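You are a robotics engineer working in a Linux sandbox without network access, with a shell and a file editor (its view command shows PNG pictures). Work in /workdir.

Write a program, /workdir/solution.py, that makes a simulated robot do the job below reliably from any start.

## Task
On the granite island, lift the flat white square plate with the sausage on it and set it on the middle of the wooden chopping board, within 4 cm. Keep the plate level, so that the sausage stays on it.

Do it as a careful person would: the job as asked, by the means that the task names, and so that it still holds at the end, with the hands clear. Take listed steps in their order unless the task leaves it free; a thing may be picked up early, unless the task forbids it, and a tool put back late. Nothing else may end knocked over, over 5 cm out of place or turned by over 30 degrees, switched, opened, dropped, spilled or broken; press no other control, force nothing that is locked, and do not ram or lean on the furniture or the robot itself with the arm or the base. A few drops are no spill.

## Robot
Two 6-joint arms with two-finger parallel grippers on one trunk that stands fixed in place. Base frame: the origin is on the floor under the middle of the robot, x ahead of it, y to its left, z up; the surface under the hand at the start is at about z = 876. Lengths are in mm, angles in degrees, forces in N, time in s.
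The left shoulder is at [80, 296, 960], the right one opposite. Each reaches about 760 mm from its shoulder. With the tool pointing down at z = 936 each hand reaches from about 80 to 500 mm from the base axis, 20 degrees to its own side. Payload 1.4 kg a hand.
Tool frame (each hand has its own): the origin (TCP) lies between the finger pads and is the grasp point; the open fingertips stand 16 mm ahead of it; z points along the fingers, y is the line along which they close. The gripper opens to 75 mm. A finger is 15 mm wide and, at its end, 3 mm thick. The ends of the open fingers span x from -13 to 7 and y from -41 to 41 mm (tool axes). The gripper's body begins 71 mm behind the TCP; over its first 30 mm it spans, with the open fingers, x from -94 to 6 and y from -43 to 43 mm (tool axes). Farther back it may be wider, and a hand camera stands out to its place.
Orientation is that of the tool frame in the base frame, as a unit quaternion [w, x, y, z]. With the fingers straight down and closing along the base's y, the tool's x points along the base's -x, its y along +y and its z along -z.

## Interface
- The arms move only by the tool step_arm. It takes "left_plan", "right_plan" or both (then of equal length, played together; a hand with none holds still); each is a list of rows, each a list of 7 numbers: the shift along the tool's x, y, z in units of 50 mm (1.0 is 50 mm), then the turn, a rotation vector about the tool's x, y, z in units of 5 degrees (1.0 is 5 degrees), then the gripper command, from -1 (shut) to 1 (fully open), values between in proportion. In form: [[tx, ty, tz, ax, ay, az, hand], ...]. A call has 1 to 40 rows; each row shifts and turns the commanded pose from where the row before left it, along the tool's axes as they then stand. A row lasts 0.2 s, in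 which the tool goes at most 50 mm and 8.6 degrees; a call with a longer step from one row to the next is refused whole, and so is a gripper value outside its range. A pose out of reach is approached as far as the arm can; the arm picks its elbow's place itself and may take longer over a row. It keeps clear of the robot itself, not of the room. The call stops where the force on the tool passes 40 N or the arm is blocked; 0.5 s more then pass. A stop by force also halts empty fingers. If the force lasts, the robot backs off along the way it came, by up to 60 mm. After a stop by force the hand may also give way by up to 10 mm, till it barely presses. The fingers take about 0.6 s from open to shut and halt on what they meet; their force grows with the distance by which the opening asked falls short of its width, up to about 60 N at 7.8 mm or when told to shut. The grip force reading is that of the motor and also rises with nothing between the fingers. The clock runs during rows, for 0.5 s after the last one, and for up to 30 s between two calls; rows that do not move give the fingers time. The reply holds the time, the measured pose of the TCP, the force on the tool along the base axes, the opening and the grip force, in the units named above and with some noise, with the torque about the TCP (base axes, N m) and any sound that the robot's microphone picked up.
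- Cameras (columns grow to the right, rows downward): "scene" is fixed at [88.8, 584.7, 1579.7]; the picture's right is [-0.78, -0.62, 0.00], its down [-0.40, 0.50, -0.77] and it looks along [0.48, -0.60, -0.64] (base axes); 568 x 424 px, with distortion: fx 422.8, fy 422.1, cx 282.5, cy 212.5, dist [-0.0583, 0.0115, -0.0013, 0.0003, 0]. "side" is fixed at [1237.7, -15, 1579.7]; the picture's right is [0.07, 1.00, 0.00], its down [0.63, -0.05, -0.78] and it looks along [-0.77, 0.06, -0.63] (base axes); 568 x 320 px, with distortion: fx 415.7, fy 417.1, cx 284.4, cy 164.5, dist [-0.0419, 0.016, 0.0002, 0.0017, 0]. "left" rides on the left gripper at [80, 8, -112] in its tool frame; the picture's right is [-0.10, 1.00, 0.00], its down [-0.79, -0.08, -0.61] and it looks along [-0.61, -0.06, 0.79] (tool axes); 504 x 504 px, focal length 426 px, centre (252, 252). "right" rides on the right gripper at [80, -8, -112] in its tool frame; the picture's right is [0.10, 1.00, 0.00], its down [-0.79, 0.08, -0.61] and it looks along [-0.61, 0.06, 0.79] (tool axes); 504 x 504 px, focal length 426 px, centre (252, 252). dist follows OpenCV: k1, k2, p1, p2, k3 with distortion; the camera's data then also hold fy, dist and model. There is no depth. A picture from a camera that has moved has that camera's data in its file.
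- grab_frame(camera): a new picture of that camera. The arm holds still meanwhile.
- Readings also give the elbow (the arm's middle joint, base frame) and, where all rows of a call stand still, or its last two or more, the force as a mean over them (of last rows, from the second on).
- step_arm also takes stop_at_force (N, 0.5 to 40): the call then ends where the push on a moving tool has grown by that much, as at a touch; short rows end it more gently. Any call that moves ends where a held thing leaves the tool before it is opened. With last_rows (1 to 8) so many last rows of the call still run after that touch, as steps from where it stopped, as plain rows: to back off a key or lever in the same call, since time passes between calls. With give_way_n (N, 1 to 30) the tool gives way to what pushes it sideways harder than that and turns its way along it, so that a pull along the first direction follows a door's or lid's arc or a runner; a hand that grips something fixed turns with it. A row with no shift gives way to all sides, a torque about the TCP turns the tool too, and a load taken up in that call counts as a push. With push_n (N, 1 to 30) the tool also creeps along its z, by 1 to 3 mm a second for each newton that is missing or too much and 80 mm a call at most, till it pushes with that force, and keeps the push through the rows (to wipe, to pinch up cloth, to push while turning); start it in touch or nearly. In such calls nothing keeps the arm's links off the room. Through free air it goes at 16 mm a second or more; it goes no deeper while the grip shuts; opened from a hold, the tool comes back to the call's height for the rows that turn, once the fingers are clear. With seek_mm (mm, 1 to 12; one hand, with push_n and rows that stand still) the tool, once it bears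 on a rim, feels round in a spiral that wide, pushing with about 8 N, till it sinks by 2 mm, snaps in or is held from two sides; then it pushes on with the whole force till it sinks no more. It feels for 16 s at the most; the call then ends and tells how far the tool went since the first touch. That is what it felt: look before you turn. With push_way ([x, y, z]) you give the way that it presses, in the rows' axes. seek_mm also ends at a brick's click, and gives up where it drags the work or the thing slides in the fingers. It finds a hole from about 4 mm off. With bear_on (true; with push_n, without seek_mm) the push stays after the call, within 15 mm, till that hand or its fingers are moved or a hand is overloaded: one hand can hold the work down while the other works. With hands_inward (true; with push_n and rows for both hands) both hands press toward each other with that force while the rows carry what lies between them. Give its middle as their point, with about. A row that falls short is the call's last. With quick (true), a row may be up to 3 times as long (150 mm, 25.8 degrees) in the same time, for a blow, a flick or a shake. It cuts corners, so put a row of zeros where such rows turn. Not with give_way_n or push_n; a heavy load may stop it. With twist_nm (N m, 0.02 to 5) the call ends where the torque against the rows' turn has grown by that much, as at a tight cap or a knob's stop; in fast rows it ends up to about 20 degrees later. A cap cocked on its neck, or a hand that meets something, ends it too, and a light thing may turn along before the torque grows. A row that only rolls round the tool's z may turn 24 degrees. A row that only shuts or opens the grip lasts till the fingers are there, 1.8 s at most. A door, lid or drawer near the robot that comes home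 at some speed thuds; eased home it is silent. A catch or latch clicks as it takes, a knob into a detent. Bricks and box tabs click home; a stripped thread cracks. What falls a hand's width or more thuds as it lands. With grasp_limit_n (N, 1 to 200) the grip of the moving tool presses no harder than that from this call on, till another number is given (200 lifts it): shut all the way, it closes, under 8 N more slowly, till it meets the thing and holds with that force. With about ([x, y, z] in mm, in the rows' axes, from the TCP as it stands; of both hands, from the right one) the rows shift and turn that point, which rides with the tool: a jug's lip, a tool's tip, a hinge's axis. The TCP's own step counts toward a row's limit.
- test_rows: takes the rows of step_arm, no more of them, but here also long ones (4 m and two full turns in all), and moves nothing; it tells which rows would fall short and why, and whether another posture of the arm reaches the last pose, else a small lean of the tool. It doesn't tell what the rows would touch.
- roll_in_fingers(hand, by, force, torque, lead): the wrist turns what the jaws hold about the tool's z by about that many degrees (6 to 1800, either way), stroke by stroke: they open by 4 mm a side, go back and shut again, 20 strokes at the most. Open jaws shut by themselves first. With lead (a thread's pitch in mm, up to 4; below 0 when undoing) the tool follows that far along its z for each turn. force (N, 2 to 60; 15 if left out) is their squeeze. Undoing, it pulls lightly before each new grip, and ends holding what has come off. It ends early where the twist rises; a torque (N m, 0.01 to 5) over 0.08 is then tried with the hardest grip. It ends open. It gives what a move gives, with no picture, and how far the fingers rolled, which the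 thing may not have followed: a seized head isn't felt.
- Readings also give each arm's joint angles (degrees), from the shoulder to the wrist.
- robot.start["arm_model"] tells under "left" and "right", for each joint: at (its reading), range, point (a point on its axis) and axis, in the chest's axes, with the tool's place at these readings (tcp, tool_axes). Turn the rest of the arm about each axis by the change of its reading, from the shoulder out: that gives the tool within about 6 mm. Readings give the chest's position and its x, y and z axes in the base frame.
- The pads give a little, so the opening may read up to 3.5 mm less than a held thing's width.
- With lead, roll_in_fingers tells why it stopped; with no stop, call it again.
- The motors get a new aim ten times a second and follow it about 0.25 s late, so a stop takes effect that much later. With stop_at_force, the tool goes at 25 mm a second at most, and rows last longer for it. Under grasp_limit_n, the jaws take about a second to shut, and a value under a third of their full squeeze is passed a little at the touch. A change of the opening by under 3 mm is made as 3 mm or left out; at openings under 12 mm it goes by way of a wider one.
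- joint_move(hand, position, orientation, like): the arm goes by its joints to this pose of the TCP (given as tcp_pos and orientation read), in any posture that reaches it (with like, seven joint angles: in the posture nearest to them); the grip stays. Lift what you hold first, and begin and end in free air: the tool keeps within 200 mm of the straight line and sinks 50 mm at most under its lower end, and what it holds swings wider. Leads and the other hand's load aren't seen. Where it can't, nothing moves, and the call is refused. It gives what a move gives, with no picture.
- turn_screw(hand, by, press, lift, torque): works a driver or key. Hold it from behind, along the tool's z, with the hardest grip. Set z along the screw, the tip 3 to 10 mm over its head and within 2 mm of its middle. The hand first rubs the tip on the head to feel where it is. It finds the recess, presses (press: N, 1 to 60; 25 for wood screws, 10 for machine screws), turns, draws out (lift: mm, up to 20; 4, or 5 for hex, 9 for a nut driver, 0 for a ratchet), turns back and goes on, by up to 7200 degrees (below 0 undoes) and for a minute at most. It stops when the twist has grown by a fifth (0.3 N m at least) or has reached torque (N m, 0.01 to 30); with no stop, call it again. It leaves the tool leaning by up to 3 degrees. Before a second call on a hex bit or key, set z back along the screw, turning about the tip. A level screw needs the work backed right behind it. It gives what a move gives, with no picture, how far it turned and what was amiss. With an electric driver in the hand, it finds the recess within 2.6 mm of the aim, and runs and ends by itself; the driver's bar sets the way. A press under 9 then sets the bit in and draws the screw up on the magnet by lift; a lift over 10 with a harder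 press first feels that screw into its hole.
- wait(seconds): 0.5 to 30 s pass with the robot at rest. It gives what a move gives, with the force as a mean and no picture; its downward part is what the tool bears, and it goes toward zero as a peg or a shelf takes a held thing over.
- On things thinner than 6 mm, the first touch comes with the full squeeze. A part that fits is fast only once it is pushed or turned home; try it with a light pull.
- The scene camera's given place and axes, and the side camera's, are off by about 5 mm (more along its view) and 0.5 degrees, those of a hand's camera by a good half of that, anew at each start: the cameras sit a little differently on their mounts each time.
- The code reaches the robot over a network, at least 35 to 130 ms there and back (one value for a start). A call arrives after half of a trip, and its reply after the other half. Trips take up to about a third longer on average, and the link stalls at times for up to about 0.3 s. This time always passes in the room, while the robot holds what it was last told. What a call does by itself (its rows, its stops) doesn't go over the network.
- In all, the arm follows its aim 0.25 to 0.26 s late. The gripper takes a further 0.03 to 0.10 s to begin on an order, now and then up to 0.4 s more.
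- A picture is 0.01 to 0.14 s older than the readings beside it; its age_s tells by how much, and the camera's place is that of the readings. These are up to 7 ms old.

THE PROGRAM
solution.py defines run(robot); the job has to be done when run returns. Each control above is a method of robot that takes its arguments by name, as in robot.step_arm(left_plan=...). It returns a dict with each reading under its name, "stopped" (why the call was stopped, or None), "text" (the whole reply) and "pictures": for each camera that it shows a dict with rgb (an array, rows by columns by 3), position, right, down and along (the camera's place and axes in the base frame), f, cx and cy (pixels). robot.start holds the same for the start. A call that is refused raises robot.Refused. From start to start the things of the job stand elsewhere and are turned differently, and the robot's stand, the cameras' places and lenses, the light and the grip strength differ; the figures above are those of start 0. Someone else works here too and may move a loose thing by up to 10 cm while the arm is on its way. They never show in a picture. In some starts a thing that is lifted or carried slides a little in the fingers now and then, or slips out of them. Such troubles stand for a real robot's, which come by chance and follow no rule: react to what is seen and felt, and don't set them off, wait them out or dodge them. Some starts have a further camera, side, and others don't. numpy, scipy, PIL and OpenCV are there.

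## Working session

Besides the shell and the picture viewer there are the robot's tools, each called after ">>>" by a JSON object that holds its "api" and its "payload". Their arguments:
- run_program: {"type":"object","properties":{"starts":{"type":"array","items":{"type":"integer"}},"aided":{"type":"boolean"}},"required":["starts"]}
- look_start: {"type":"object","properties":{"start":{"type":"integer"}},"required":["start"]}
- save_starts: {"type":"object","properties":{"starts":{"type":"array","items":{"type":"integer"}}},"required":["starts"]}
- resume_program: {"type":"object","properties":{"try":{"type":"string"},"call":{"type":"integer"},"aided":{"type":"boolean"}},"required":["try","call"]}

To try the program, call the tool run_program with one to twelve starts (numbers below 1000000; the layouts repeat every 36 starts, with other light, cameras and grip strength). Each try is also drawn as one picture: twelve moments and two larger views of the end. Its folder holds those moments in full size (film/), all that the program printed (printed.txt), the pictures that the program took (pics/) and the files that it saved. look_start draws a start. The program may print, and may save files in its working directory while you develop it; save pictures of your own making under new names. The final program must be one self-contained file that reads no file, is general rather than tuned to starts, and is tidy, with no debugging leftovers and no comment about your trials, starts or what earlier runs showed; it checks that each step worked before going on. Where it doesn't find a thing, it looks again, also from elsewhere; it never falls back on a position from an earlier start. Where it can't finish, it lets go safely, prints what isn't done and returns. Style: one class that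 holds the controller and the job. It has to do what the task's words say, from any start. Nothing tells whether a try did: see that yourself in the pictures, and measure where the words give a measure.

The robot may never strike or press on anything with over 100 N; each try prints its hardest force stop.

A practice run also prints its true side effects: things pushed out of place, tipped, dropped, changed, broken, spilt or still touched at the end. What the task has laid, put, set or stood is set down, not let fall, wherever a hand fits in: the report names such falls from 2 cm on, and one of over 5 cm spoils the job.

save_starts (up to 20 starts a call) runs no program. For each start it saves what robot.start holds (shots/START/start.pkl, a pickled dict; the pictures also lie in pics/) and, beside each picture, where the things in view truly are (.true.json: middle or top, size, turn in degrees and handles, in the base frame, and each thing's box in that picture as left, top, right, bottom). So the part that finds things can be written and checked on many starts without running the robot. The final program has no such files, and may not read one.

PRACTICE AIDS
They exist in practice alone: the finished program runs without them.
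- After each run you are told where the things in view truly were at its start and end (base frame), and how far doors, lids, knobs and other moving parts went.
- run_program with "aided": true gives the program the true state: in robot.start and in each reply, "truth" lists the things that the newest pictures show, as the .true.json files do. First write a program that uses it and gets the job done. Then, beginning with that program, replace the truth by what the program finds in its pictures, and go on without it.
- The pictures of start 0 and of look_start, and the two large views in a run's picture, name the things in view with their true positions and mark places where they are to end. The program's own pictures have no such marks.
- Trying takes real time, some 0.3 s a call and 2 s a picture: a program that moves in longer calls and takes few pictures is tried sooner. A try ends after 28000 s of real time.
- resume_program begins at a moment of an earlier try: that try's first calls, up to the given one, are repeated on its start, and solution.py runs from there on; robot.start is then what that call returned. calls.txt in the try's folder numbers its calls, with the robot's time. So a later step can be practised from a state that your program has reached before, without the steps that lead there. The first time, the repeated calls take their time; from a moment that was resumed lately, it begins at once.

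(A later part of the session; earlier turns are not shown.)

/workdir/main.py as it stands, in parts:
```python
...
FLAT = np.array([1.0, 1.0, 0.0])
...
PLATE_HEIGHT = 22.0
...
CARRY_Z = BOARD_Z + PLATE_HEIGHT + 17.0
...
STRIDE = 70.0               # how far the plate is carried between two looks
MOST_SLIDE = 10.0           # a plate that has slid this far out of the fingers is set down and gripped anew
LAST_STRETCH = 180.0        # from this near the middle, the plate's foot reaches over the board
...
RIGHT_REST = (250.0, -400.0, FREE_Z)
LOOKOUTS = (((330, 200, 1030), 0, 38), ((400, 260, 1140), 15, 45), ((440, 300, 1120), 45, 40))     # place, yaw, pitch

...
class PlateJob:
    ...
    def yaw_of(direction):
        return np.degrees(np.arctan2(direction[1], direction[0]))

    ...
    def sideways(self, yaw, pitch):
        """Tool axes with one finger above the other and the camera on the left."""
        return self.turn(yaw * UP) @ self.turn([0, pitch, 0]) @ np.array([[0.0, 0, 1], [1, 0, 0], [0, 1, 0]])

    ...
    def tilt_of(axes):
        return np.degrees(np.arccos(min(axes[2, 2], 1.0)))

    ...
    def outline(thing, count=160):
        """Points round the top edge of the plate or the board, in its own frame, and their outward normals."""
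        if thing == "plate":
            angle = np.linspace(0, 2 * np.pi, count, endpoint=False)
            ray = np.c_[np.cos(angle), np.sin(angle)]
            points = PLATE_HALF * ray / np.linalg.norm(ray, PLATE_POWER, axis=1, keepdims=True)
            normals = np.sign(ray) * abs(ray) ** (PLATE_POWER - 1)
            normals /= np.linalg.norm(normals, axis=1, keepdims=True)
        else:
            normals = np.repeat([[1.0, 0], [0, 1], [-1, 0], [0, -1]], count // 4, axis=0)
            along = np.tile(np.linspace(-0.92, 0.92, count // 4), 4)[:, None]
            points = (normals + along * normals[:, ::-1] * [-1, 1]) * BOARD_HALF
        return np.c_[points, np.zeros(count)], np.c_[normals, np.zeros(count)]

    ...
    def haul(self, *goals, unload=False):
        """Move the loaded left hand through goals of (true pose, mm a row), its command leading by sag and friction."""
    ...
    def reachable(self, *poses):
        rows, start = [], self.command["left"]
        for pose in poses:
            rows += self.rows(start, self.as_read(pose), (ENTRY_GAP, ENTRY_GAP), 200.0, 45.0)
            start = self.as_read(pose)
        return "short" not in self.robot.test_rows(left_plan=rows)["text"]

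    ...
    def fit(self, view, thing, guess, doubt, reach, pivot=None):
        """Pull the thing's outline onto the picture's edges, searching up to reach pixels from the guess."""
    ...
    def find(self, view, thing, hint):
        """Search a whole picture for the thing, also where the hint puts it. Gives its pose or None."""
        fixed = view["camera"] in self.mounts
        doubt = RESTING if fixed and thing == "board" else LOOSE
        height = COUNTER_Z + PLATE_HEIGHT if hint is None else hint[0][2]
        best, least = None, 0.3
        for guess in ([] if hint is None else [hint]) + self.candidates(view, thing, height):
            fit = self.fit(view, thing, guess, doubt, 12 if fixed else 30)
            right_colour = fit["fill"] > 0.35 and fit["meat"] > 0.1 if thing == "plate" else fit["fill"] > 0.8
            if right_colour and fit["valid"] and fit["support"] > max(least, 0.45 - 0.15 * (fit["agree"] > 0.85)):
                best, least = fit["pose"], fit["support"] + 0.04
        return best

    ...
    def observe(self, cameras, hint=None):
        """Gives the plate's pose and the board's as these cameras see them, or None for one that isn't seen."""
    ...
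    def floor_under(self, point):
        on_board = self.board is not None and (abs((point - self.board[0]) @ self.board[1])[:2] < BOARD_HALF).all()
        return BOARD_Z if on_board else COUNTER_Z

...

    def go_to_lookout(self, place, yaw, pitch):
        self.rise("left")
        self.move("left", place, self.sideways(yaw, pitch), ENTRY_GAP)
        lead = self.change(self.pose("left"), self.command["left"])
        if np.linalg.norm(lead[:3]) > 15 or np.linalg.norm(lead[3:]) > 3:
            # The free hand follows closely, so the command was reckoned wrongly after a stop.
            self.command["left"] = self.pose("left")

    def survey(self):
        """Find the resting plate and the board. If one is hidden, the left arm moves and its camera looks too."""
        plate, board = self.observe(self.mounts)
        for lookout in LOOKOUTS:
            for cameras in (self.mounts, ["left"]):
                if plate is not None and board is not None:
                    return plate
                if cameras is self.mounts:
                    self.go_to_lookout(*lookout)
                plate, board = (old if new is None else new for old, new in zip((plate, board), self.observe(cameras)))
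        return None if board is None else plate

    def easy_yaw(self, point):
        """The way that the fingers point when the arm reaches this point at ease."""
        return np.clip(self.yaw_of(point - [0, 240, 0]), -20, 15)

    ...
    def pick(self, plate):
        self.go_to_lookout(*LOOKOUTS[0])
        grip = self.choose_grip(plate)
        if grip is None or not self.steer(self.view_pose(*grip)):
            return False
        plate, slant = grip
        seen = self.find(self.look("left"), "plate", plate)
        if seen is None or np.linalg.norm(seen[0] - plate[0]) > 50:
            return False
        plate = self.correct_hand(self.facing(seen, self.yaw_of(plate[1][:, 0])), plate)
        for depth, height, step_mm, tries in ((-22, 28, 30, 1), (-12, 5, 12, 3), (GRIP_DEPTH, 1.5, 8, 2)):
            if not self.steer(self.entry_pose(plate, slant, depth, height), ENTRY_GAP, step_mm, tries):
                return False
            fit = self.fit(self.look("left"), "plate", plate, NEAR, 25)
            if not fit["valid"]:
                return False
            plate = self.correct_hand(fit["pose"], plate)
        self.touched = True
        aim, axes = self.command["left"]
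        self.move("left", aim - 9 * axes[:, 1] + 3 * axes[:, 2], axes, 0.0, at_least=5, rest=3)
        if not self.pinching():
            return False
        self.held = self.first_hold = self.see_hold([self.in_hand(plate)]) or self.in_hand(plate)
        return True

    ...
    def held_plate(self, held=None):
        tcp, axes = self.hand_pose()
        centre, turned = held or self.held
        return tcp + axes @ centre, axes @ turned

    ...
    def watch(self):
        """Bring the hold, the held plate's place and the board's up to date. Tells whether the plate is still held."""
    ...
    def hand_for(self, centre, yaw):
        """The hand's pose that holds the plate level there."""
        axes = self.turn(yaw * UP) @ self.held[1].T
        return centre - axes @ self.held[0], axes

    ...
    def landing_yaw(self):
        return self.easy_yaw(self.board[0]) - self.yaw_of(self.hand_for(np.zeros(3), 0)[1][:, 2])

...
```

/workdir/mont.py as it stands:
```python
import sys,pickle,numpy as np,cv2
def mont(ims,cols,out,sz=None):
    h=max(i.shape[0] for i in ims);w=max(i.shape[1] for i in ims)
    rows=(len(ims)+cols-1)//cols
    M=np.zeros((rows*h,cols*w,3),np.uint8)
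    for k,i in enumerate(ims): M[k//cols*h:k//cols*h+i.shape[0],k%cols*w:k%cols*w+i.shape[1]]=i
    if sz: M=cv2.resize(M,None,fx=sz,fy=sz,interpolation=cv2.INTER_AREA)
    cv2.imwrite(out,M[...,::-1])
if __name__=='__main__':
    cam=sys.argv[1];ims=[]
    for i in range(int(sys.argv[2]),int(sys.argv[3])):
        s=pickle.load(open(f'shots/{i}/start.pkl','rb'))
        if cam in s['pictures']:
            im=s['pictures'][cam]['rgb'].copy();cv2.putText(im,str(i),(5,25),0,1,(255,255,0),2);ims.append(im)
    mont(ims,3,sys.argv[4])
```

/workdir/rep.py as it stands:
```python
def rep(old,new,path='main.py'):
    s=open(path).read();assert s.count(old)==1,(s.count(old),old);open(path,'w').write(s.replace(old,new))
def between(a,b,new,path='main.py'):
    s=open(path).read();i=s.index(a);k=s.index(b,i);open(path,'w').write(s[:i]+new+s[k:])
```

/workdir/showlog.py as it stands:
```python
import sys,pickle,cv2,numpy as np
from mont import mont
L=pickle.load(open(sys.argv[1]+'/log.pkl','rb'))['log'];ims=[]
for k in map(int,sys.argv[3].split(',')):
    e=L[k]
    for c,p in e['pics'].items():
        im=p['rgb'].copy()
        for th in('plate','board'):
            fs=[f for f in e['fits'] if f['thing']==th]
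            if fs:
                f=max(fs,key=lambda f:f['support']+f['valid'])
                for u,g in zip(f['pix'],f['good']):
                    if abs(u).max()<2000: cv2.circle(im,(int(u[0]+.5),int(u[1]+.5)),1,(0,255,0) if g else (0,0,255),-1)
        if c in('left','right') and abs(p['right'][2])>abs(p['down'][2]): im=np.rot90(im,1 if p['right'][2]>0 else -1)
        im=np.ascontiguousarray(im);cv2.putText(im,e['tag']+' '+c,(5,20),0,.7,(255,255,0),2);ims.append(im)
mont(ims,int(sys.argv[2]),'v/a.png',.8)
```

```bash
cd /workdir && cat > ed.py <<'EOF'
from rep import rep, between
rep("np.linalg.norm(seen[0] - plate[0]) > 50:", "np.linalg.norm(seen[0] - plate[0]) > 70:")
rep("np.linalg.norm(plate[0] - believed[0]) > 80:", "np.linalg.norm(plate[0] - believed[0]) > 110:")
between('''        self.trim, stops = np.zeros(6), 0''', '''            if not self.watch():
                return False
        return False''', '''        self.trim, stops = np.zeros(6), 0
        yaw = self.yaw_of(self.held_plate()[1][:, 0])
        for _ in range(25):
            centre, axes = self.held_plate()
            way = (self.board[0] - centre) * FLAT
            spare = np.linalg.norm(way) - LAST_STRETCH * (1 + stops)
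            lifted = centre[2] > CARRY_Z - 12 and self.tilt_of(axes) < 4
            slide = (self.held[0] - self.first_hold[0]) @ self.first_hold[1][:, 0]
            if slide > MOST_SLIDE:
                return spare < 80 and slide < 2 * MOST_SLIDE
            if spare < 10 and (lifted or stops):
                return True
            share = spare / np.ceil((spare - 10) / STRIDE) / np.linalg.norm(way) if lifted else 0.0
            spot, yaw = centre + share * way, yaw + share * (self.landing_yaw() - yaw)
            stops += not self.haul((self.hand_for([*spot[:2], min(CARRY_Z, centre[2] + 28)], yaw), 14 if lifted else 6))
''')
between('''        centre, axes = self.held_plate()
        climb =''', '''        for _ in range(5):
            aim, axes''', '''        centre, axes = self.held_plate()
        distance = np.linalg.norm((spot - centre)[:2])
        climb = 0.07 * min(distance, LAST_STRETCH)      # the arm droops as it stretches
        over = [(self.hand_for([*centre[:2], max(centre[2], CARRY_Z - 4)], self.yaw_of(axes[:, 0])), 6),
                (self.hand_for([*spot[:2], CARRY_Z + climb], yaw), 16)]
        down = self.hand_for([*spot[:2], self.floor_under(spot) + PLATE_HEIGHT], yaw), 5
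        self.haul(*(over if distance > 5 else []), down, unload=True)
''')
EOF
python ed.py; cat > tail_blind.py <<'EOF'

class Dist(Dev):
    def find(s, view, thing, hint):
        return None if view['camera'] != 'left' else super().find(view, thing, hint)
Dev = Dist
EOF
cat main.py tail.py tail_blind.py > solution.py; python -c "import solution"
```

```text
(no output)
```

>>> {"api": "run_program", "payload": {"starts": [100,103,104], "aided": true}}

```text
start 100: the program ran to its end; ended at 58 s after 70 calls; force stops 0; side effects: none; picture: runs/031_start100/film.png
truly, at the start (base frame, mm): square plate middle [528.0, -37.0, 925.0], turned 90.0 degrees; board top [683.0, 341.0, 936.0], turned 5.0 degrees; onion middle [453.0, -224.0, 947.0], turned 109.0 degrees; onion middle [517.0, -280.0, 952.0], turned 89.0 degrees; spice dish middle [217.0, 510.0, 930.0], turned 90.0 degrees; square bowl middle [525.0, -431.0, 945.0], turned 84.0 degrees; bay leaf middle [242.0, 537.0, 935.0], turned 48.0 degrees; smoked sausage middle [526.0, -38.0, 934.0]; tomato middle [607.0, -198.0, 948.0]; bay leaf middle [206.0, 545.0, 936.0], turned 108.0 degrees; tomato middle [675.0, -310.0, 947.0]; utensil crock middle [340.0, 620.0, 994.0], turned 90.0 degrees; vegetable cupboard drawer middle [595.0, -17.0, 758.0], slid to 0.0 (shut 0.0, open 370.0); wooden board middle [683.0, 341.0, 925.0], turned 5.0 degrees
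truly, at the end (base frame, mm): square plate middle [687.0, 352.0, 947.0], turned 100.0 degrees; board top [683.0, 341.0, 936.0], turned 5.0 degrees; onion middle [453.0, -224.0, 947.0], turned 109.0 degrees; square bowl middle [525.0, -431.0, 945.0], turned 84.0 degrees; onion middle [517.0, -280.0, 952.0], turned 89.0 degrees; smoked sausage middle [685.0, 350.0, 956.0]; wooden board middle [683.0, 341.0, 925.0], turned 5.0 degrees; bay leaf middle [242.0, 537.0, 935.0], turned 48.0 degrees; spice dish middle [217.0, 510.0, 930.0], turned 90.0 degrees; utensil crock middle [340.0, 620.0, 994.0], turned 90.0 degrees; bay leaf middle [206.0, 545.0, 936.0], turned 108.0 degrees; tomato middle [607.0, -198.0, 948.0]; tomato middle [675.0, -310.0, 947.0]
truly, parts that move: vegetable cupboard drawer slides from 0 (shut) to 370 (open) mm: 0 at the start, 0 to 0 on the way, 0 at the end
Not done: the plate with the sausage or the board could not be found.

start 103: the program ran to its end; ended at 14 s after 17 calls; force stops 0; side effects: none; picture: runs/031_start103/film.png
truly, at the start (base frame, mm): square plate middle [628.0, -137.0, 925.0], turned 90.0 degrees; board top [684.0, 207.0, 936.0], turned -107.0 degrees; onion middle [553.0, -324.0, 947.0], turned 109.0 degrees; spice dish middle [317.0, 410.0, 930.0], turned 90.0 degrees; bay leaf middle [342.0, 437.0, 935.0], turned 48.0 degrees; bay leaf middle [306.0, 445.0, 936.0], turned 108.0 degrees; onion middle [617.0, -380.0, 952.0], turned 89.0 degrees; smoked sausage middle [626.0, -138.0, 934.0]; tomato middle [707.0, -298.0, 948.0]; utensil crock middle [440.0, 520.0, 994.0], turned 90.0 degrees; square bowl middle [625.0, -531.0, 945.0], turned 84.0 degrees; vegetable cupboard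 drawer middle [695.0, -117.0, 758.0], slid to 0.0 (shut 0.0, open 370.0); wooden board middle [684.0, 207.0, 925.0], turned -107.0 degrees; tomato middle [775.0, -410.0, 947.0]
truly, at the end (base frame, mm): square plate middle [628.0, -137.0, 925.0], turned 90.0 degrees; board top [684.0, 207.0, 936.0], turned -107.0 degrees; bay leaf middle [342.0, 437.0, 935.0], turned 48.0 degrees; spice dish middle [317.0, 410.0, 930.0], turned 90.0 degrees; utensil crock middle [440.0, 520.0, 994.0], turned 90.0 degrees; bay leaf middle [306.0, 445.0, 936.0], turned 108.0 degrees; onion middle [553.0, -324.0, 947.0], turned 109.0 degrees; wooden board middle [684.0, 207.0, 925.0], turned -107.0 degrees; onion middle [617.0, -380.0, 952.0], turned 89.0 degrees; square bowl middle [625.0, -531.0, 945.0], turned 84.0 degrees
truly, parts that move: vegetable cupboard drawer slides from 0 (shut) to 370 (open) mm: 0 at the start, 0 to 0 on the way, 0 at the end
Not done: the plate with the sausage or the board could not be found.

start 104: the program ran to its end; ended at 121 s after 148 calls; force stops 0; side effects: none; picture: runs/031_start104/film.png
truly, at the start (base frame, mm): square plate middle [528.0, -37.0, 925.0], turned 90.0 degrees; board top [765.0, 385.0, 936.0], turned 92.0 degrees; onion middle [453.0, -224.0, 947.0], turned 109.0 degrees; onion middle [517.0, -280.0, 952.0], turned 89.0 degrees; spice dish middle [217.0, 510.0, 930.0], turned 90.0 degrees; square bowl middle [525.0, -431.0, 945.0], turned 84.0 degrees; bay leaf middle [242.0, 537.0, 935.0], turned 48.0 degrees; smoked sausage middle [526.0, -38.0, 934.0]; tomato middle [607.0, -198.0, 948.0]; bay leaf middle [206.0, 545.0, 936.0], turned 108.0 degrees; tomato middle [675.0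, -310.0, 947.0]; utensil crock middle [340.0, 620.0, 994.0], turned 90.0 degrees; vegetable cupboard drawer middle [595.0, -17.0, 758.0], slid to 0.0 (shut 0.0, open 370.0); ladle middle [540.0, -655.0, 958.0], turned -178.0 degrees
truly, at the end (base frame, mm): square plate middle [874.0, 407.0, 947.0], turned 101.0 degrees; board top [765.0, 385.0, 936.0], turned 92.0 degrees; onion middle [453.0, -224.0, 947.0], turned 109.0 degrees; square bowl middle [525.0, -431.0, 945.0], turned 84.0 degrees; onion middle [517.0, -280.0, 952.0], turned 89.0 degrees; ladle middle [540.0, -655.0, 958.0], turned -178.0 degrees; spice dish middle [217.0, 510.0, 930.0], turned 90.0 degrees; utensil crock middle [340.0, 620.0, 994.0], turned 90.0 degrees; bay leaf middle [206.0, 545.0, 936.0], turned 108.0 degrees; wooden board middle [765.0, 385.0, 925.0], turned 92.0 degrees; olive oil bottle middle [270.0, -800.0, 1058.0], turned 100.0 degrees; tomato middle [607.0, -198.0, 948.0]; tomato middle [675.0, -310.0, 947.0]; lid middle [270.0, -800.0, 1195.0], turned 100.0 degrees
truly, parts that move: vegetable cupboard drawer slides from 0 (shut) to 370 (open) mm: 0 at the start, 0 to 0 on the way, 0 at the end
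Not done: the plate with the sausage or the board could not be found.
```

```bash
cd /workdir && for s in 100 103 104; do echo == $s; grep -E "^go_to|left (board|plate)" runs/031_start$s/dev.txt | grep -v " d\[" | cut -c1-135 | sed 's/lag.*//; s/tool \[[^]]*\]//' | uniq | grep -v go_to | head -30; done; python showlog.py runs/031_start103 3 4,7,10
```

```text
== 100
   #4 left plate [526. -27. 927.] [ 1.8  0.4 -0.3] s0.51 a0.98   TRUE [528.0, -37.0, 925.0] 90.0 0
   #4 left board NOT FOUND TRUE [683.0, 341.0, 936.0] 5.0 None
   #7 left plate NOT FOUND TRUE [528.0, -37.0, 925.0] 90.0 0
   #7 left board [679. 356. 936.] [1.2 0.8 5. ] s0.48 a1.00   TRUE [683.0, 341.0, 936.0] 5.0 None
   #8 left plate [528. -29. 936.] [ 1.7  0.1 -0.4] s0.66 a1.00   TRUE [528.0, -37.0, 925.0] 90.0 0
   #9 left plate [531. -38. 937.] [-0.3 -0.3 -0.5] s0.46 a1.00   TRUE [528.0, -37.0, 925.0] 90.0 0
   #10 left plate [533. -35. 936.] [ 0.   0.  -0.2] s0.46 a1.00   TRUE [528.0, -37.0, 925.0] 90.0 0
   #11 left plate [530. -37. 935.] [ 0.2  0.3 -0.1] s0.28 a1.00   TRUE [528.0, -37.0, 925.0] 90.0 0
   #12 left plate [534. -36. 938.] [ 0.3  0.7 -0. ] s0.30 a0.91   TRUE [532.0, -37.0, 926.0] 90.0 1
   #35 left plate NOT FOUND TRUE [687.0, 352.0, 947.0] 100.0 0
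   #35 left board NOT FOUND TRUE [683.0, 341.0, 936.0] 5.0 None
   #38 left plate [707. 352. 937.] [ 1.1 -0.9 10.6] s0.48 a1.00   TRUE [687.0, 352.0, 947.0] 100.0 0
   #38 left board NOT FOUND TRUE [683.0, 341.0, 936.0] 5.0 None
   #41 left plate [686. 351. 952.] [1.2 1.4 9.5] s0.72 a1.00   TRUE [687.0, 352.0, 947.0] 100.0 0
   #41 left board NOT FOUND TRUE [683.0, 341.0, 936.0] 5.0 None
== 103
   #4 left plate NOT FOUND TRUE [628.0, -137.0, 925.0] 90.0 0
   #4 left board NOT FOUND TRUE [684.0, 207.0, 936.0] -107.0 None
   #7 left plate NOT FOUND TRUE [628.0, -137.0, 925.0] 90.0 0
   #7 left board [693. 204. 938.] [-0.  -0.4 72.6] s0.51 a0.99   TRUE [684.0, 207.0, 936.0] -107.0 None
   #10 left plate NOT FOUND TRUE [628.0, -137.0, 925.0] 90.0 0
   #10 left board [750. 255. 917.] [  4.4   9.2 -10.4] s0.53 a0.93   TRUE [684.0, 207.0, 936.0] -107.0 None
== 104
   #4 left plate [532. -30. 932.] [0.3 0.4 0.5] s0.51 a1.00   TRUE [528.0, -37.0, 925.0] 90.0 0
   #4 left board NOT FOUND TRUE [765.0, 385.0, 936.0] 92.0 None
   #7 left plate NOT FOUND TRUE [528.0, -37.0, 925.0] 90.0 0
   #7 left board [757. 398. 939.] [  0.4   0.8 -86.8] s0.44 a1.00   TRUE [765.0, 385.0, 936.0] 92.0 None
   #8 left plate [532. -33. 936.] [0.3 0.1 0.6] s0.72 a1.00   TRUE [528.0, -37.0, 925.0] 90.0 0
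   #9 left plate [530. -32. 936.] [-0.5 -0.3 -0.3] s0.47 a1.00   TRUE [528.0, -37.0, 925.0] 90.0 0
   #10 left plate [534. -28. 935.] [ 0.1 -0.  -0.3] s0.46 a1.00   TRUE [528.0, -37.0, 925.0] 90.0 0
   #11 left plate [530. -31. 935.] [ 0.1  0.3 -0.5] s0.28 a1.00   TRUE [528.0, -37.0, 925.0] 90.0 0
   #12 left plate [535. -30. 938.] [ 0.5  0.5 -0.8] s0.29 a0.89   TRUE [533.0, -38.0, 926.0] 90.0 1
   #38 left plate NOT FOUND TRUE [773.0, 386.0, 947.0] 102.0 0
   #38 left board NOT FOUND TRUE [765.0, 385.0, 936.0] 92.0 None
   #41 left plate [807. 401. 935.] [ 0.8 -1.9 14.4] s0.41 a1.00   TRUE [773.0, 386.0, 947.0] 102.0 0
   #41 left board [765. 403. 935.] [  0.2   0.4 -86.8] s0.39 a1.00   TRUE [765.0, 385.0, 936.0] 92.0 None
   #42 left plate [776. 395. 949.] [ 0.5  1.  12.9] s0.75 a1.00   TRUE [773.0, 386.0, 947.0] 102.0 0
   #43 left plate [734. 382. 959.] [-0.3 -0.3 12.6] s0.43 a0.99   TRUE [773.0, 386.0, 947.0] 102.0 0
   #44 left plate [735. 385. 957.] [-0.1 -0.  12.5] s0.44 a0.92   TRUE [773.0, 386.0, 947.0] 102.0 0
   #45 left plate [735. 387. 958.] [ 0.1  0.  13. ] s0.32 a1.00   TRUE [773.0, 386.0, 947.0] 102.0 0
   #46 left plate [737. 384. 959.] [ 0.   0.5 11.8] s0.25 a0.77   TRUE [775.0, 386.0, 948.0] 102.0 1
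   #57 left plate NOT FOUND TRUE [807.0, 404.0, 947.0] 102.0 0
   #57 left board NOT FOUND TRUE [765.0, 385.0, 936.0] 92.0 None
   #60 left plate [816. 413. 936.] [ 0.1 -3.4 13.9] s0.38 a1.00   TRUE [807.0, 404.0, 947.0] 102.0 0
   #60 left board [760. 393. 932.] [ -0.6   1.  -87.6] s0.40 a1.00   TRUE [765.0, 385.0, 936.0] 92.0 None
   #61 left plate [767. 406. 958.] [ 0.2  0.2 12.4] s0.76 a1.00   TRUE [807.0, 404.0, 947.0] 102.0 0
   #62 left plate [709. 392. 959.] [-0.3 -0.2 11.7] s0.50 a1.00   TRUE [807.0, 404.0, 947.0] 102.0 0
   #63 left plate [710. 394. 958.] [-0.1 -0.1 11.4] s0.47 a1.00   TRUE [807.0, 404.0, 947.0] 102.0 0
   #64 left plate [710. 396. 958.] [ 0.2 -0.1 11.6] s0.29 a1.00   TRUE [807.0, 404.0, 947.0] 102.0 0
   #65 left plate [713. 395. 959.] [ 0.1  0.8 11.3] s0.26 a0.77   TRUE [811.0, 405.0, 948.0] 102.0 1
   #76 left plate NOT FOUND TRUE [874.0, 407.0, 947.0] 101.0 0
   #76 left board NOT FOUND TRUE [765.0, 385.0, 936.0] 92.0 None
   #79 left plate [834. 409. 935.] [ 0.3 -3.1 13.9] s0.39 a1.00   TRUE [874.0, 407.0, 947.0] 101.0 0
```

View /workdir/v/a.png

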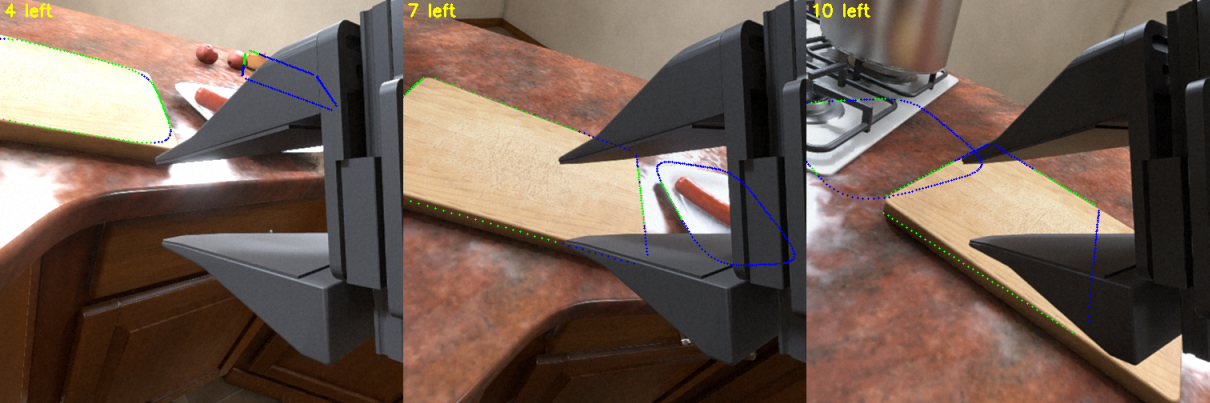

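```bash
cd /workdir && cat > ed.py <<'EOF'
from rep import rep, between
between('LOOKOUTS = (', '\nRESTING', '''LEFT_REST = ((330, 200, 1030), 0, 38)       # place, yaw, pitch
LOOKOUTS = (((400, 130, 1200), -12, 58), ((480, 400, 1220), 15, 58), ((400, 270, 1260), 0, 52))
''')
between('''    def survey(self):''', '''    def easy_yaw''', '''    def survey(self):
        """Find the resting plate and the board. If one is hidden, the left arm moves and its camera looks too."""
        plate, board = self.observe(self.mounts)
        for post, cameras in [(LEFT_REST, self.mounts)] + [(post, ["left", *self.mounts]) for post in LOOKOUTS]:
            if plate is not None and board is not None:
                break
            self.go_to(*post)
            plate, board = (old if new is None else new for old, new in zip((plate, board), self.observe(cameras)))
        return None if board is None else plate

''')
s=open('main.py').read().replace('self.go_to_lookout(*LOOKOUTS[0])','self.go_to(*LEFT_REST)').replace('go_to_lookout','go_to');open('main.py','w').write(s)
rep('''            right_colour = fit["fill"] > 0.35 and fit["meat"] > 0.1 if thing == "plate" else fit["fill"] > 0.8
            if right_colour and fit''', '''            if thing == "plate":
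                likely = fit["fill"] > 0.35 and fit["meat"] > 0.1
            else:
                likely = fit["fill"] > 0.8 and self.tilt_of(fit["pose"][1]) < 7
            if likely and fit''')
EOF
python ed.py; cat main.py tail.py tail_blind.py > solution.py; python -c "import solution"
```

```text
(no output)
```

>>> {"api": "run_program", "payload": {"starts": [101,103,104], "aided": true}}

```text
start 101: the program ran to its end; ended at 13 s after 19 calls; force stops 0; side effects: none; picture: runs/032_start101/film.png
truly, at the start (base frame, mm): square plate middle [528.0, 13.0, 925.0], turned 90.0 degrees; board top [550.0, 360.0, 936.0], turned -130.0 degrees; spice dish middle [217.0, 560.0, 930.0], turned 90.0 degrees; bay leaf middle [242.0, 587.0, 935.0], turned 48.0 degrees; bay leaf middle [206.0, 595.0, 936.0], turned 108.0 degrees; onion middle [453.0, -174.0, 947.0], turned 109.0 degrees; onion middle [517.0, -230.0, 952.0], turned 89.0 degrees; utensil crock middle [340.0, 670.0, 994.0], turned 90.0 degrees; square bowl middle [525.0, -381.0, 945.0], turned 84.0 degrees; tomato middle [607.0, -148.0, 948.0]; wooden board middle [550.0, 360.0, 925.0], turned -130.0 degrees; smoked sausage middle [526.0, 12.0, 934.0]; tomato middle [675.0, -260.0, 947.0]; ladle middle [540.0, -605.0, 958.0], turned -178.0 degrees; vegetable cupboard drawer middle [595.0, 33.0, 758.0], slid to 0.0 (shut 0.0, open 370.0)
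truly, at the end (base frame, mm): square plate middle [528.0, 13.0, 925.0], turned 90.0 degrees; board top [550.0, 360.0, 936.0], turned -130.0 degrees; square bowl middle [525.0, -381.0, 945.0], turned 84.0 degrees; ladle middle [540.0, -605.0, 958.0], turned -178.0 degrees; onion middle [453.0, -174.0, 947.0], turned 109.0 degrees; onion middle [517.0, -230.0, 952.0], turned 89.0 degrees; wooden board middle [550.0, 360.0, 925.0], turned -130.0 degrees; smoked sausage middle [526.0, 12.0, 934.0]; olive oil bottle middle [270.0, -750.0, 1058.0], turned 100.0 degrees; tomato middle [607.0, -148.0, 948.0]
truly, parts that move: vegetable cupboard drawer slides from 0 (shut) to 370 (open) mm: 0 at the start, 0 to 0 on the way, 0 at the end
Not done: the plate with the sausage or the board could not be found.

start 103: the program ran to its end; ended at 59 s after 72 calls; force stops 0; side effects: none; picture: runs/032_start103/film.png
truly, at the start (base frame, mm): square plate middle [628.0, -137.0, 925.0], turned 90.0 degrees; board top [684.0, 207.0, 936.0], turned -107.0 degrees; onion middle [553.0, -324.0, 947.0], turned 109.0 degrees; spice dish middle [317.0, 410.0, 930.0], turned 90.0 degrees; bay leaf middle [342.0, 437.0, 935.0], turned 48.0 degrees; bay leaf middle [306.0, 445.0, 936.0], turned 108.0 degrees; onion middle [617.0, -380.0, 952.0], turned 89.0 degrees; smoked sausage middle [626.0, -138.0, 934.0]; tomato middle [707.0, -298.0, 948.0]; utensil crock middle [440.0, 520.0, 994.0], turned 90.0 degrees; square bowl middle [625.0, -531.0, 945.0], turned 84.0 degrees; vegetable cupboard drawer middle [695.0, -117.0, 758.0], slid to 0.0 (shut 0.0, open 370.0); wooden board middle [684.0, 207.0, 925.0], turned -107.0 degrees; tomato middle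 [775.0, -410.0, 947.0]
truly, at the end (base frame, mm): square plate middle [700.0, 198.0, 947.0], turned 87.0 degrees; board top [684.0, 207.0, 936.0], turned -107.0 degrees; onion middle [553.0, -324.0, 947.0], turned 109.0 degrees; spice dish middle [317.0, 410.0, 930.0], turned 90.0 degrees; bay leaf middle [342.0, 437.0, 935.0], turned 48.0 degrees; bay leaf middle [306.0, 445.0, 936.0], turned 108.0 degrees; smoked sausage middle [698.0, 197.0, 956.0]; onion middle [617.0, -380.0, 952.0], turned 89.0 degrees; utensil crock middle [440.0, 520.0, 994.0], turned 90.0 degrees; wooden board middle [684.0, 207.0, 925.0], turned -107.0 degrees; square bowl middle [625.0, -531.0, 945.0], turned 84.0 degrees
truly, parts that move: vegetable cupboard drawer slides from 0 (shut) to 370 (open) mm: 0 at the start, 0 to 0 on the way, 0 at the end
Not done: the plate with the sausage or the board could not be found.

start 104: the program ran to its end; ended at 13 s after 20 calls; force stops 0; side effects: none; picture: runs/032_start104/film.png
truly, at the start (base frame, mm): square plate middle [528.0, -37.0, 925.0], turned 90.0 degrees; board top [765.0, 385.0, 936.0], turned 92.0 degrees; onion middle [453.0, -224.0, 947.0], turned 109.0 degrees; onion middle [517.0, -280.0, 952.0], turned 89.0 degrees; spice dish middle [217.0, 510.0, 930.0], turned 90.0 degrees; square bowl middle [525.0, -431.0, 945.0], turned 84.0 degrees; bay leaf middle [242.0, 537.0, 935.0], turned 48.0 degrees; smoked sausage middle [526.0, -38.0, 934.0]; tomato middle [607.0, -198.0, 948.0]; bay leaf middle [206.0, 545.0, 936.0], turned 108.0 degrees; tomato middle [675.0, -310.0, 947.0]; utensil crock middle [340.0, 620.0, 994.0], turned 90.0 degrees; vegetable cupboard drawer middle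 [595.0, -17.0, 758.0], slid to 0.0 (shut 0.0, open 370.0); ladle middle [540.0, -655.0, 958.0], turned -178.0 degrees
truly, at the end (base frame, mm): square plate middle [528.0, -37.0, 925.0], turned 90.0 degrees; board top [765.0, 385.0, 936.0], turned 92.0 degrees; onion middle [453.0, -224.0, 947.0], turned 109.0 degrees; square bowl middle [525.0, -431.0, 945.0], turned 84.0 degrees; onion middle [517.0, -280.0, 952.0], turned 89.0 degrees; ladle middle [540.0, -655.0, 958.0], turned -178.0 degrees; smoked sausage middle [526.0, -38.0, 934.0]; olive oil bottle middle [270.0, -800.0, 1058.0], turned 100.0 degrees; tomato middle [607.0, -198.0, 948.0]; tomato middle [675.0, -310.0, 947.0]; lid middle [270.0, -800.0, 1195.0], turned 100.0 degrees
truly, parts that move: vegetable cupboard drawer slides from 0 (shut) to 370 (open) mm: 0 at the start, 0 to 0 on the way, 0 at the end
Not done: the plate with the sausage or the board could not be found.
```

```bash
cd /workdir && grep -E "^go_to|left (board|plate)" runs/032_start104/dev.txt | cut -c1-135; python - <<'EOF'
import pickle,cv2,numpy as np
from mont import mont
ims=[]
for s in (101,104):
  for e in pickle.load(open(f'runs/032_start{s}/log.pkl','rb'))['log']:
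    if 'left' in e['pics']:
        p=e['pics']['left'];im=p['rgb'].copy()
        fs=[f for f in e['fits'] if f['thing']=='board']
        if fs:
            f=max(fs,key=lambda f:f['support']+f['valid']); print(s,f['pose'][0].round(),[round(float(f[k]),2) for k in('support','agree','fill')],np.degrees(np.arccos(f['pose'][1][2,2])).round())
            for u,g in zip(f['pix'],f['good']):
                if abs(u).max()<2000: cv2.circle(im,(int(u[0]+.5),int(u[1]+.5)),2,(0,255,0) if g else (0,0,255),-1)
        ims.append(np.ascontiguousarray(np.rot90(im,1 if p['right'][2]>0 else -1)))
mont(ims,3,'v/a.png',.6)
EOF
```

```text
go_to l t8.2 [ 330.  200. 1031.] lag [-0.  0.  1.] trim0 oz0 [-0.  0.  0.] Fz -0.2 gap 31.9 0.1  
go_to l t10.1 [ 392.  136. 1186.] lag [0. 0. 0.] trim0 oz0 [0. 0. 0.] Fz -4.5 gap 31.9 0.0 FAIL None ['left hand out of reach, approach
   #4 left plate [533. -26. 930.] [0.5 0.7 0.9] s0.63 a0.83  tool [-133.   -5.  306.] TRUE [528.0, -37.0, 925.0] 90.0 0
   #4 left board NOT FOUND TRUE [765.0, 385.0, 936.0] 92.0 None
go_to l t11.6 [ 407.  173. 1187.] lag [0. 0. 0.] trim0 oz0 [0. 0. 0.] Fz 3.6 gap 31.9 0.0 FAIL None ['left hand out of reach, approache
   #7 left plate [531. -26. 929.] [0.6 1.  0.7] s0.58 a0.89  tool [-184.  -20.  295.] TRUE [528.0, -37.0, 925.0] 90.0 0
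   #7 left board NOT FOUND TRUE [765.0, 385.0, 936.0] 92.0 None
go_to l t12.9 [ 407.  182. 1191.] lag [0. 0. 0.] trim0 oz0 [0. 0. 0.] Fz 2.0 gap 31.9 0.0 FAIL None ['left hand out of reach, approache
   #10 left plate [532. -26. 929.] [0.6 0.9 0.8] s0.60 a0.95  tool [-194.  -23.  300.] TRUE [528.0, -37.0, 925.0] 90.0 0
   #10 left board NOT FOUND TRUE [765.0, 385.0, 936.0] 92.0 None
101 [1109. -292.  938.] [0.23, 0.66, 0.57] 0.0
101 [569. 350. 933.] [0.27, 1.0, 1.0] 1.0
101 [568. 354. 935.] [0.27, 1.0, 1.0] 0.0
104 [1153. -450.  935.] [0.17, 0.61, 0.88] 1.0
104 [1148. -417.  936.] [0.28, 0.69, 0.97] 0.0
104 [1149. -414.  935.] [0.29, 0.64, 0.97] 0.0
```

View /workdir/v/a.png

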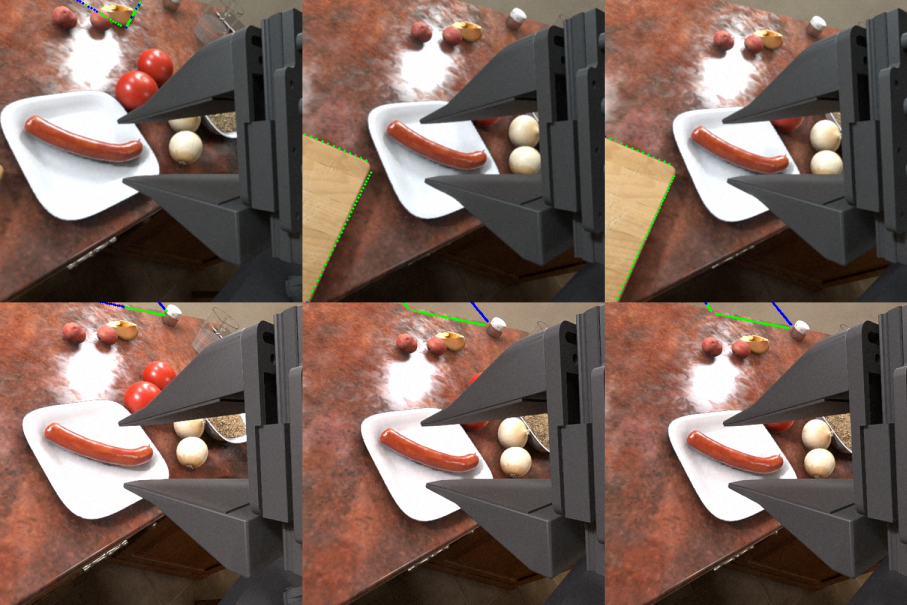

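```bash
cd /workdir && cat > tail_reach.py <<'EOF'

def run(robot):
    s = PlateJob(robot); s.go_to(*LEFT_REST)
    for x, y, yaw in ((400,130,-12),(440,150,-12),(440,270,0),(480,400,15),(480,450,15),(420,450,10)):
        out = []
        for pitch in (42, 50, 58):
            zs = [z for z in (1100,1140,1180,1220,1260,1300) if s.reachable((np.array([x,y,z],float), s.sideways(yaw,pitch)))]
            out.append((pitch, max(zs, default=None)))
        print(x, y, yaw, out)
EOF
cat main.py tail_reach.py > solution.py
```

```text
(no output)
```

>>> {"api": "run_program", "payload": {"starts": [104], "aided": true}}

```text
start 104: the program ran to its end; ended at 10 s after 110 calls; force stops 0; side effects: none; picture: runs/033_start104/film.png
truly, at the start (base frame, mm): square plate middle [528.0, -37.0, 925.0], turned 90.0 degrees; board top [765.0, 385.0, 936.0], turned 92.0 degrees; onion middle [453.0, -224.0, 947.0], turned 109.0 degrees; onion middle [517.0, -280.0, 952.0], turned 89.0 degrees; spice dish middle [217.0, 510.0, 930.0], turned 90.0 degrees; square bowl middle [525.0, -431.0, 945.0], turned 84.0 degrees; bay leaf middle [242.0, 537.0, 935.0], turned 48.0 degrees; smoked sausage middle [526.0, -38.0, 934.0]; tomato middle [607.0, -198.0, 948.0]; bay leaf middle [206.0, 545.0, 936.0], turned 108.0 degrees; tomato middle [675.0, -310.0, 947.0]; utensil crock middle [340.0, 620.0, 994.0], turned 90.0 degrees; vegetable cupboard drawer middle [595.0, -17.0, 758.0], slid to 0.0 (shut 0.0, open 370.0); ladle middle [540.0, -655.0, 958.0], turned -178.0 degrees
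truly, at the end (base frame, mm): square plate middle [528.0, -37.0, 925.0], turned 90.0 degrees; board top [765.0, 385.0, 936.0], turned 92.0 degrees; onion middle [453.0, -224.0, 947.0], turned 109.0 degrees; onion middle [517.0, -280.0, 952.0], turned 89.0 degrees; square bowl middle [525.0, -431.0, 945.0], turned 84.0 degrees; smoked sausage middle [526.0, -38.0, 934.0]; tomato middle [607.0, -198.0, 948.0]; spice dish middle [217.0, 510.0, 930.0], turned 90.0 degrees; bay leaf middle [242.0, 537.0, 935.0], turned 48.0 degrees; bay leaf middle [206.0, 545.0, 936.0], turned 108.0 degrees; tomato middle [675.0, -310.0, 947.0]; vegetable cupboard drawer middle [595.0, -17.0, 758.0], slid to 0.0 (shut 0.0, open 370.0); utensil crock middle [340.0, 620.0, 994.0], turned 90.0 degrees; ladle middle [540.0, -655.0, 958.0], turned -178.0 degrees
truly, parts that move: vegetable cupboard drawer slides from 0 (shut) to 370 (open) mm: 0 at the start, 0 to 0 on the way, 0 at the end
400 130 -12 [(42, 1260), (50, 1220), (58, 1180)]
440 150 -12 [(42, 1260), (50, 1220), (58, 1140)]
440 270 0 [(42, 1260), (50, 1220), (58, 1180)]
480 400 15 [(42, 1260), (50, 1220), (58, 1140)]
480 450 15 [(42, 1220), (50, 1180), (58, 1140)]
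420 450 10 [(42, 1260), (50, 1220), (58, 1180)]
```

```bash
cd /workdir && cat > ed.py <<'EOF'
from rep import rep, between
between('LOOKOUTS = (', '\nRESTING', '''LOOKOUTS = (((380, 130, 1180), -15, 50), ((430, 380, 1180), 20, 50), ((340, 400, 1180), 10, 50))
''')
EOF
python ed.py; cat main.py tail.py tail_blind.py > solution.py; python -c "import solution"
```

```text
(no output)
```

>>> {"api": "run_program", "payload": {"starts": [101,103,104], "aided": true}}

```text
start 101: the program ran to its end; ended at 54 s after 71 calls; force stops 0; side effects: none; picture: runs/034_start101/film.png
truly, at the start (base frame, mm): square plate middle [528.0, 13.0, 925.0], turned 90.0 degrees; board top [550.0, 360.0, 936.0], turned -130.0 degrees; spice dish middle [217.0, 560.0, 930.0], turned 90.0 degrees; bay leaf middle [242.0, 587.0, 935.0], turned 48.0 degrees; bay leaf middle [206.0, 595.0, 936.0], turned 108.0 degrees; onion middle [453.0, -174.0, 947.0], turned 109.0 degrees; onion middle [517.0, -230.0, 952.0], turned 89.0 degrees; utensil crock middle [340.0, 670.0, 994.0], turned 90.0 degrees; square bowl middle [525.0, -381.0, 945.0], turned 84.0 degrees; tomato middle [607.0, -148.0, 948.0]; wooden board middle [550.0, 360.0, 925.0], turned -130.0 degrees; smoked sausage middle [526.0, 12.0, 934.0]; tomato middle [675.0, -260.0, 947.0]; ladle middle [540.0, -605.0, 958.0], turned -178.0 degrees; vegetable cupboard drawer middle [595.0, 33.0, 758.0], slid to 0.0 (shut 0.0, open 370.0)
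truly, at the end (base frame, mm): square plate middle [559.0, 352.0, 947.0], turned 102.0 degrees; board top [550.0, 360.0, 936.0], turned -130.0 degrees; square bowl middle [525.0, -381.0, 945.0], turned 84.0 degrees; ladle middle [540.0, -605.0, 958.0], turned -178.0 degrees; smoked sausage middle [556.0, 351.0, 956.0]; onion middle [453.0, -174.0, 947.0], turned 109.0 degrees; spice dish middle [217.0, 560.0, 930.0], turned 90.0 degrees; bay leaf middle [242.0, 587.0, 935.0], turned 48.0 degrees; onion middle [517.0, -230.0, 952.0], turned 89.0 degrees; wooden board middle [550.0, 360.0, 925.0], turned -130.0 degrees; utensil crock middle [340.0, 670.0, 994.0], turned 90.0 degrees; bay leaf middle [206.0, 595.0, 936.0], turned 108.0 degrees; olive oil bottle middle [270.0, -750.0, 1058.0], turned 100.0 degrees; tomato middle [607.0, -148.0, 948.0]
truly, parts that move: vegetable cupboard drawer slides from 0 (shut) to 370 (open) mm: 0 at the start, 0 to 0 on the way, 0 at the end
Not done: the plate with the sausage or the board could not be found.

start 103: the program ran to its end; ended at 16 s after 20 calls; force stops 0; side effects: none; picture: runs/034_start103/film.png
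truly, at the start (base frame, mm): square plate middle [628.0, -137.0, 925.0], turned 90.0 degrees; board top [684.0, 207.0, 936.0], turned -107.0 degrees; onion middle [553.0, -324.0, 947.0], turned 109.0 degrees; spice dish middle [317.0, 410.0, 930.0], turned 90.0 degrees; bay leaf middle [342.0, 437.0, 935.0], turned 48.0 degrees; bay leaf middle [306.0, 445.0, 936.0], turned 108.0 degrees; onion middle [617.0, -380.0, 952.0], turned 89.0 degrees; smoked sausage middle [626.0, -138.0, 934.0]; tomato middle [707.0, -298.0, 948.0]; utensil crock middle [440.0, 520.0, 994.0], turned 90.0 degrees; square bowl middle [625.0, -531.0, 945.0], turned 84.0 degrees; vegetable cupboard drawer middle [695.0, -117.0, 758.0], slid to 0.0 (shut 0.0, open 370.0); wooden board middle [684.0, 207.0, 925.0], turned -107.0 degrees; tomato middle [775.0, -410.0, 947.0]
truly, at the end (base frame, mm): square plate middle [628.0, -137.0, 925.0], turned 90.0 degrees; board top [684.0, 207.0, 936.0], turned -107.0 degrees; bay leaf middle [342.0, 437.0, 935.0], turned 48.0 degrees; bay leaf middle [306.0, 445.0, 936.0], turned 108.0 degrees; spice dish middle [317.0, 410.0, 930.0], turned 90.0 degrees; utensil crock middle [440.0, 520.0, 994.0], turned 90.0 degrees; onion middle [553.0, -324.0, 947.0], turned 109.0 degrees; onion middle [617.0, -380.0, 952.0], turned 89.0 degrees; square bowl middle [625.0, -531.0, 945.0], turned 84.0 degrees
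truly, parts that move: vegetable cupboard drawer slides from 0 (shut) to 370 (open) mm: 0 at the start, 0 to 0 on the way, 0 at the end
Not done: the plate with the sausage or the board could not be found.

start 104: the program ran to its end; ended at 62 s after 85 calls; force stops 0; side effects: none; picture: runs/034_start104/film.png
truly, at the start (base frame, mm): square plate middle [528.0, -37.0, 925.0], turned 90.0 degrees; board top [765.0, 385.0, 936.0], turned 92.0 degrees; onion middle [453.0, -224.0, 947.0], turned 109.0 degrees; onion middle [517.0, -280.0, 952.0], turned 89.0 degrees; spice dish middle [217.0, 510.0, 930.0], turned 90.0 degrees; square bowl middle [525.0, -431.0, 945.0], turned 84.0 degrees; bay leaf middle [242.0, 537.0, 935.0], turned 48.0 degrees; smoked sausage middle [526.0, -38.0, 934.0]; tomato middle [607.0, -198.0, 948.0]; bay leaf middle [206.0, 545.0, 936.0], turned 108.0 degrees; tomato middle [675.0, -310.0, 947.0]; utensil crock middle [340.0, 620.0, 994.0], turned 90.0 degrees; vegetable cupboard drawer middle [595.0, -17.0, 758.0], slid to 0.0 (shut 0.0, open 370.0); ladle middle [540.0, -655.0, 958.0], turned -178.0 degrees
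truly, at the end (base frame, mm): square plate middle [777.0, 387.0, 947.0], turned 102.0 degrees; board top [765.0, 385.0, 936.0], turned 92.0 degrees; onion middle [453.0, -224.0, 947.0], turned 109.0 degrees; square bowl middle [525.0, -431.0, 945.0], turned 84.0 degrees; onion middle [517.0, -280.0, 952.0], turned 89.0 degrees; utensil crock middle [340.0, 620.0, 994.0], turned 90.0 degrees; bay leaf middle [242.0, 537.0, 935.0], turned 48.0 degrees; spice dish middle [217.0, 510.0, 930.0], turned 90.0 degrees; bay leaf middle [206.0, 545.0, 936.0], turned 108.0 degrees; ladle middle [540.0, -655.0, 958.0], turned -178.0 degrees; olive oil bottle middle [270.0, -800.0, 1058.0], turned 100.0 degrees; tomato middle [607.0, -198.0, 948.0]; tomato middle [675.0, -310.0, 947.0]; lid middle [270.0, -800.0, 1195.0], turned 100.0 degrees
truly, parts that move: vegetable cupboard drawer slides from 0 (shut) to 370 (open) mm: 0 at the start, 0 to 0 on the way, 0 at the end
Not done: the plate with the sausage or the board could not be found.
```

```bash
cd /workdir && grep -h FAIL runs/034_*/dev.txt | cut -c1-100; python - <<'EOF'
import pickle,cv2,numpy as np
from mont import mont
ims=[]
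for s in (101,103,104):
  for e in [e for e in pickle.load(open(f'runs/034_start{s}/log.pkl','rb'))['log'] if 'left' in e['pics']][-3:]:
        p=e['pics']['left'];im=p['rgb'].copy();o=[]
        for th in('plate','board'):
          fs=[f for f in e['fits'] if f['thing']==th and (th=='board' or f['meat']>.05)]
          if fs:
            f=max(fs,key=lambda f:f['support']+f['valid']); o+=[th,f['pose'][0].round(),[round(float(f[k]),2) for k in('support','agree','fill','meat')],np.degrees(np.arccos(f['pose'][1][2,2])).round()]
            for u,g in zip(f['pix'],f['good']):
                if abs(u).max()<2000: cv2.circle(im,(int(u[0]+.5),int(u[1]+.5)),2,(0,255,0) if g else (0,0,255),-1)
        print(s,*o)
        ims.append(np.ascontiguousarray(np.rot90(im,1 if p['right'][2]>0 else -1)))
mont(ims,3,'v/a.png',.6)
EOF
```

```text
101 plate [736. -33. 940.] [0.31, 0.42, 0.62, 0.1] 5.0 board [ 610. -462.  944.] [0.06, 0.16, 0.15, 0.43] 1.0
101 plate [566. 375. 953.] [0.64, 1.0, 0.63, 0.24] 3.0 board [559. 385. 935.] [0.32, 0.91, 0.72, 0.0] 2.0
101 plate [564. 378. 952.] [0.66, 1.0, 0.58, 0.29] 3.0 board [555. 388. 936.] [0.41, 0.93, 0.75, 0.0] 4.0
103 plate [ 628. -142.  942.] [0.64, 0.76, 0.66, 0.28] 1.0 board [726. 129. 938.] [0.24, 0.75, 0.69, 0.06] 0.0
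103 board [688. 207. 935.] [0.46, 0.84, 0.68, 0.0] 2.0
103 plate [663. -48. 941.] [0.03, 0.13, 0.39, 0.43] 1.0 board [697. 203. 935.] [0.76, 0.97, 0.78, 0.0] 2.0
104 plate [751. -44. 935.] [0.24, 0.35, 0.49, 0.27] 1.0 board [1154. -419.  940.] [0.31, 0.68, 0.91, 0.0] 2.0
104 plate [780. 404. 948.] [0.77, 0.98, 0.54, 0.35] 1.0 board [773. 404. 928.] [0.31, 0.93, 0.66, 0.0] 2.0
104 plate [784. 401. 940.] [0.68, 0.96, 0.49, 0.39] 1.0 board [771. 403. 928.] [0.36, 0.93, 0.73, 0.0] 3.0
```

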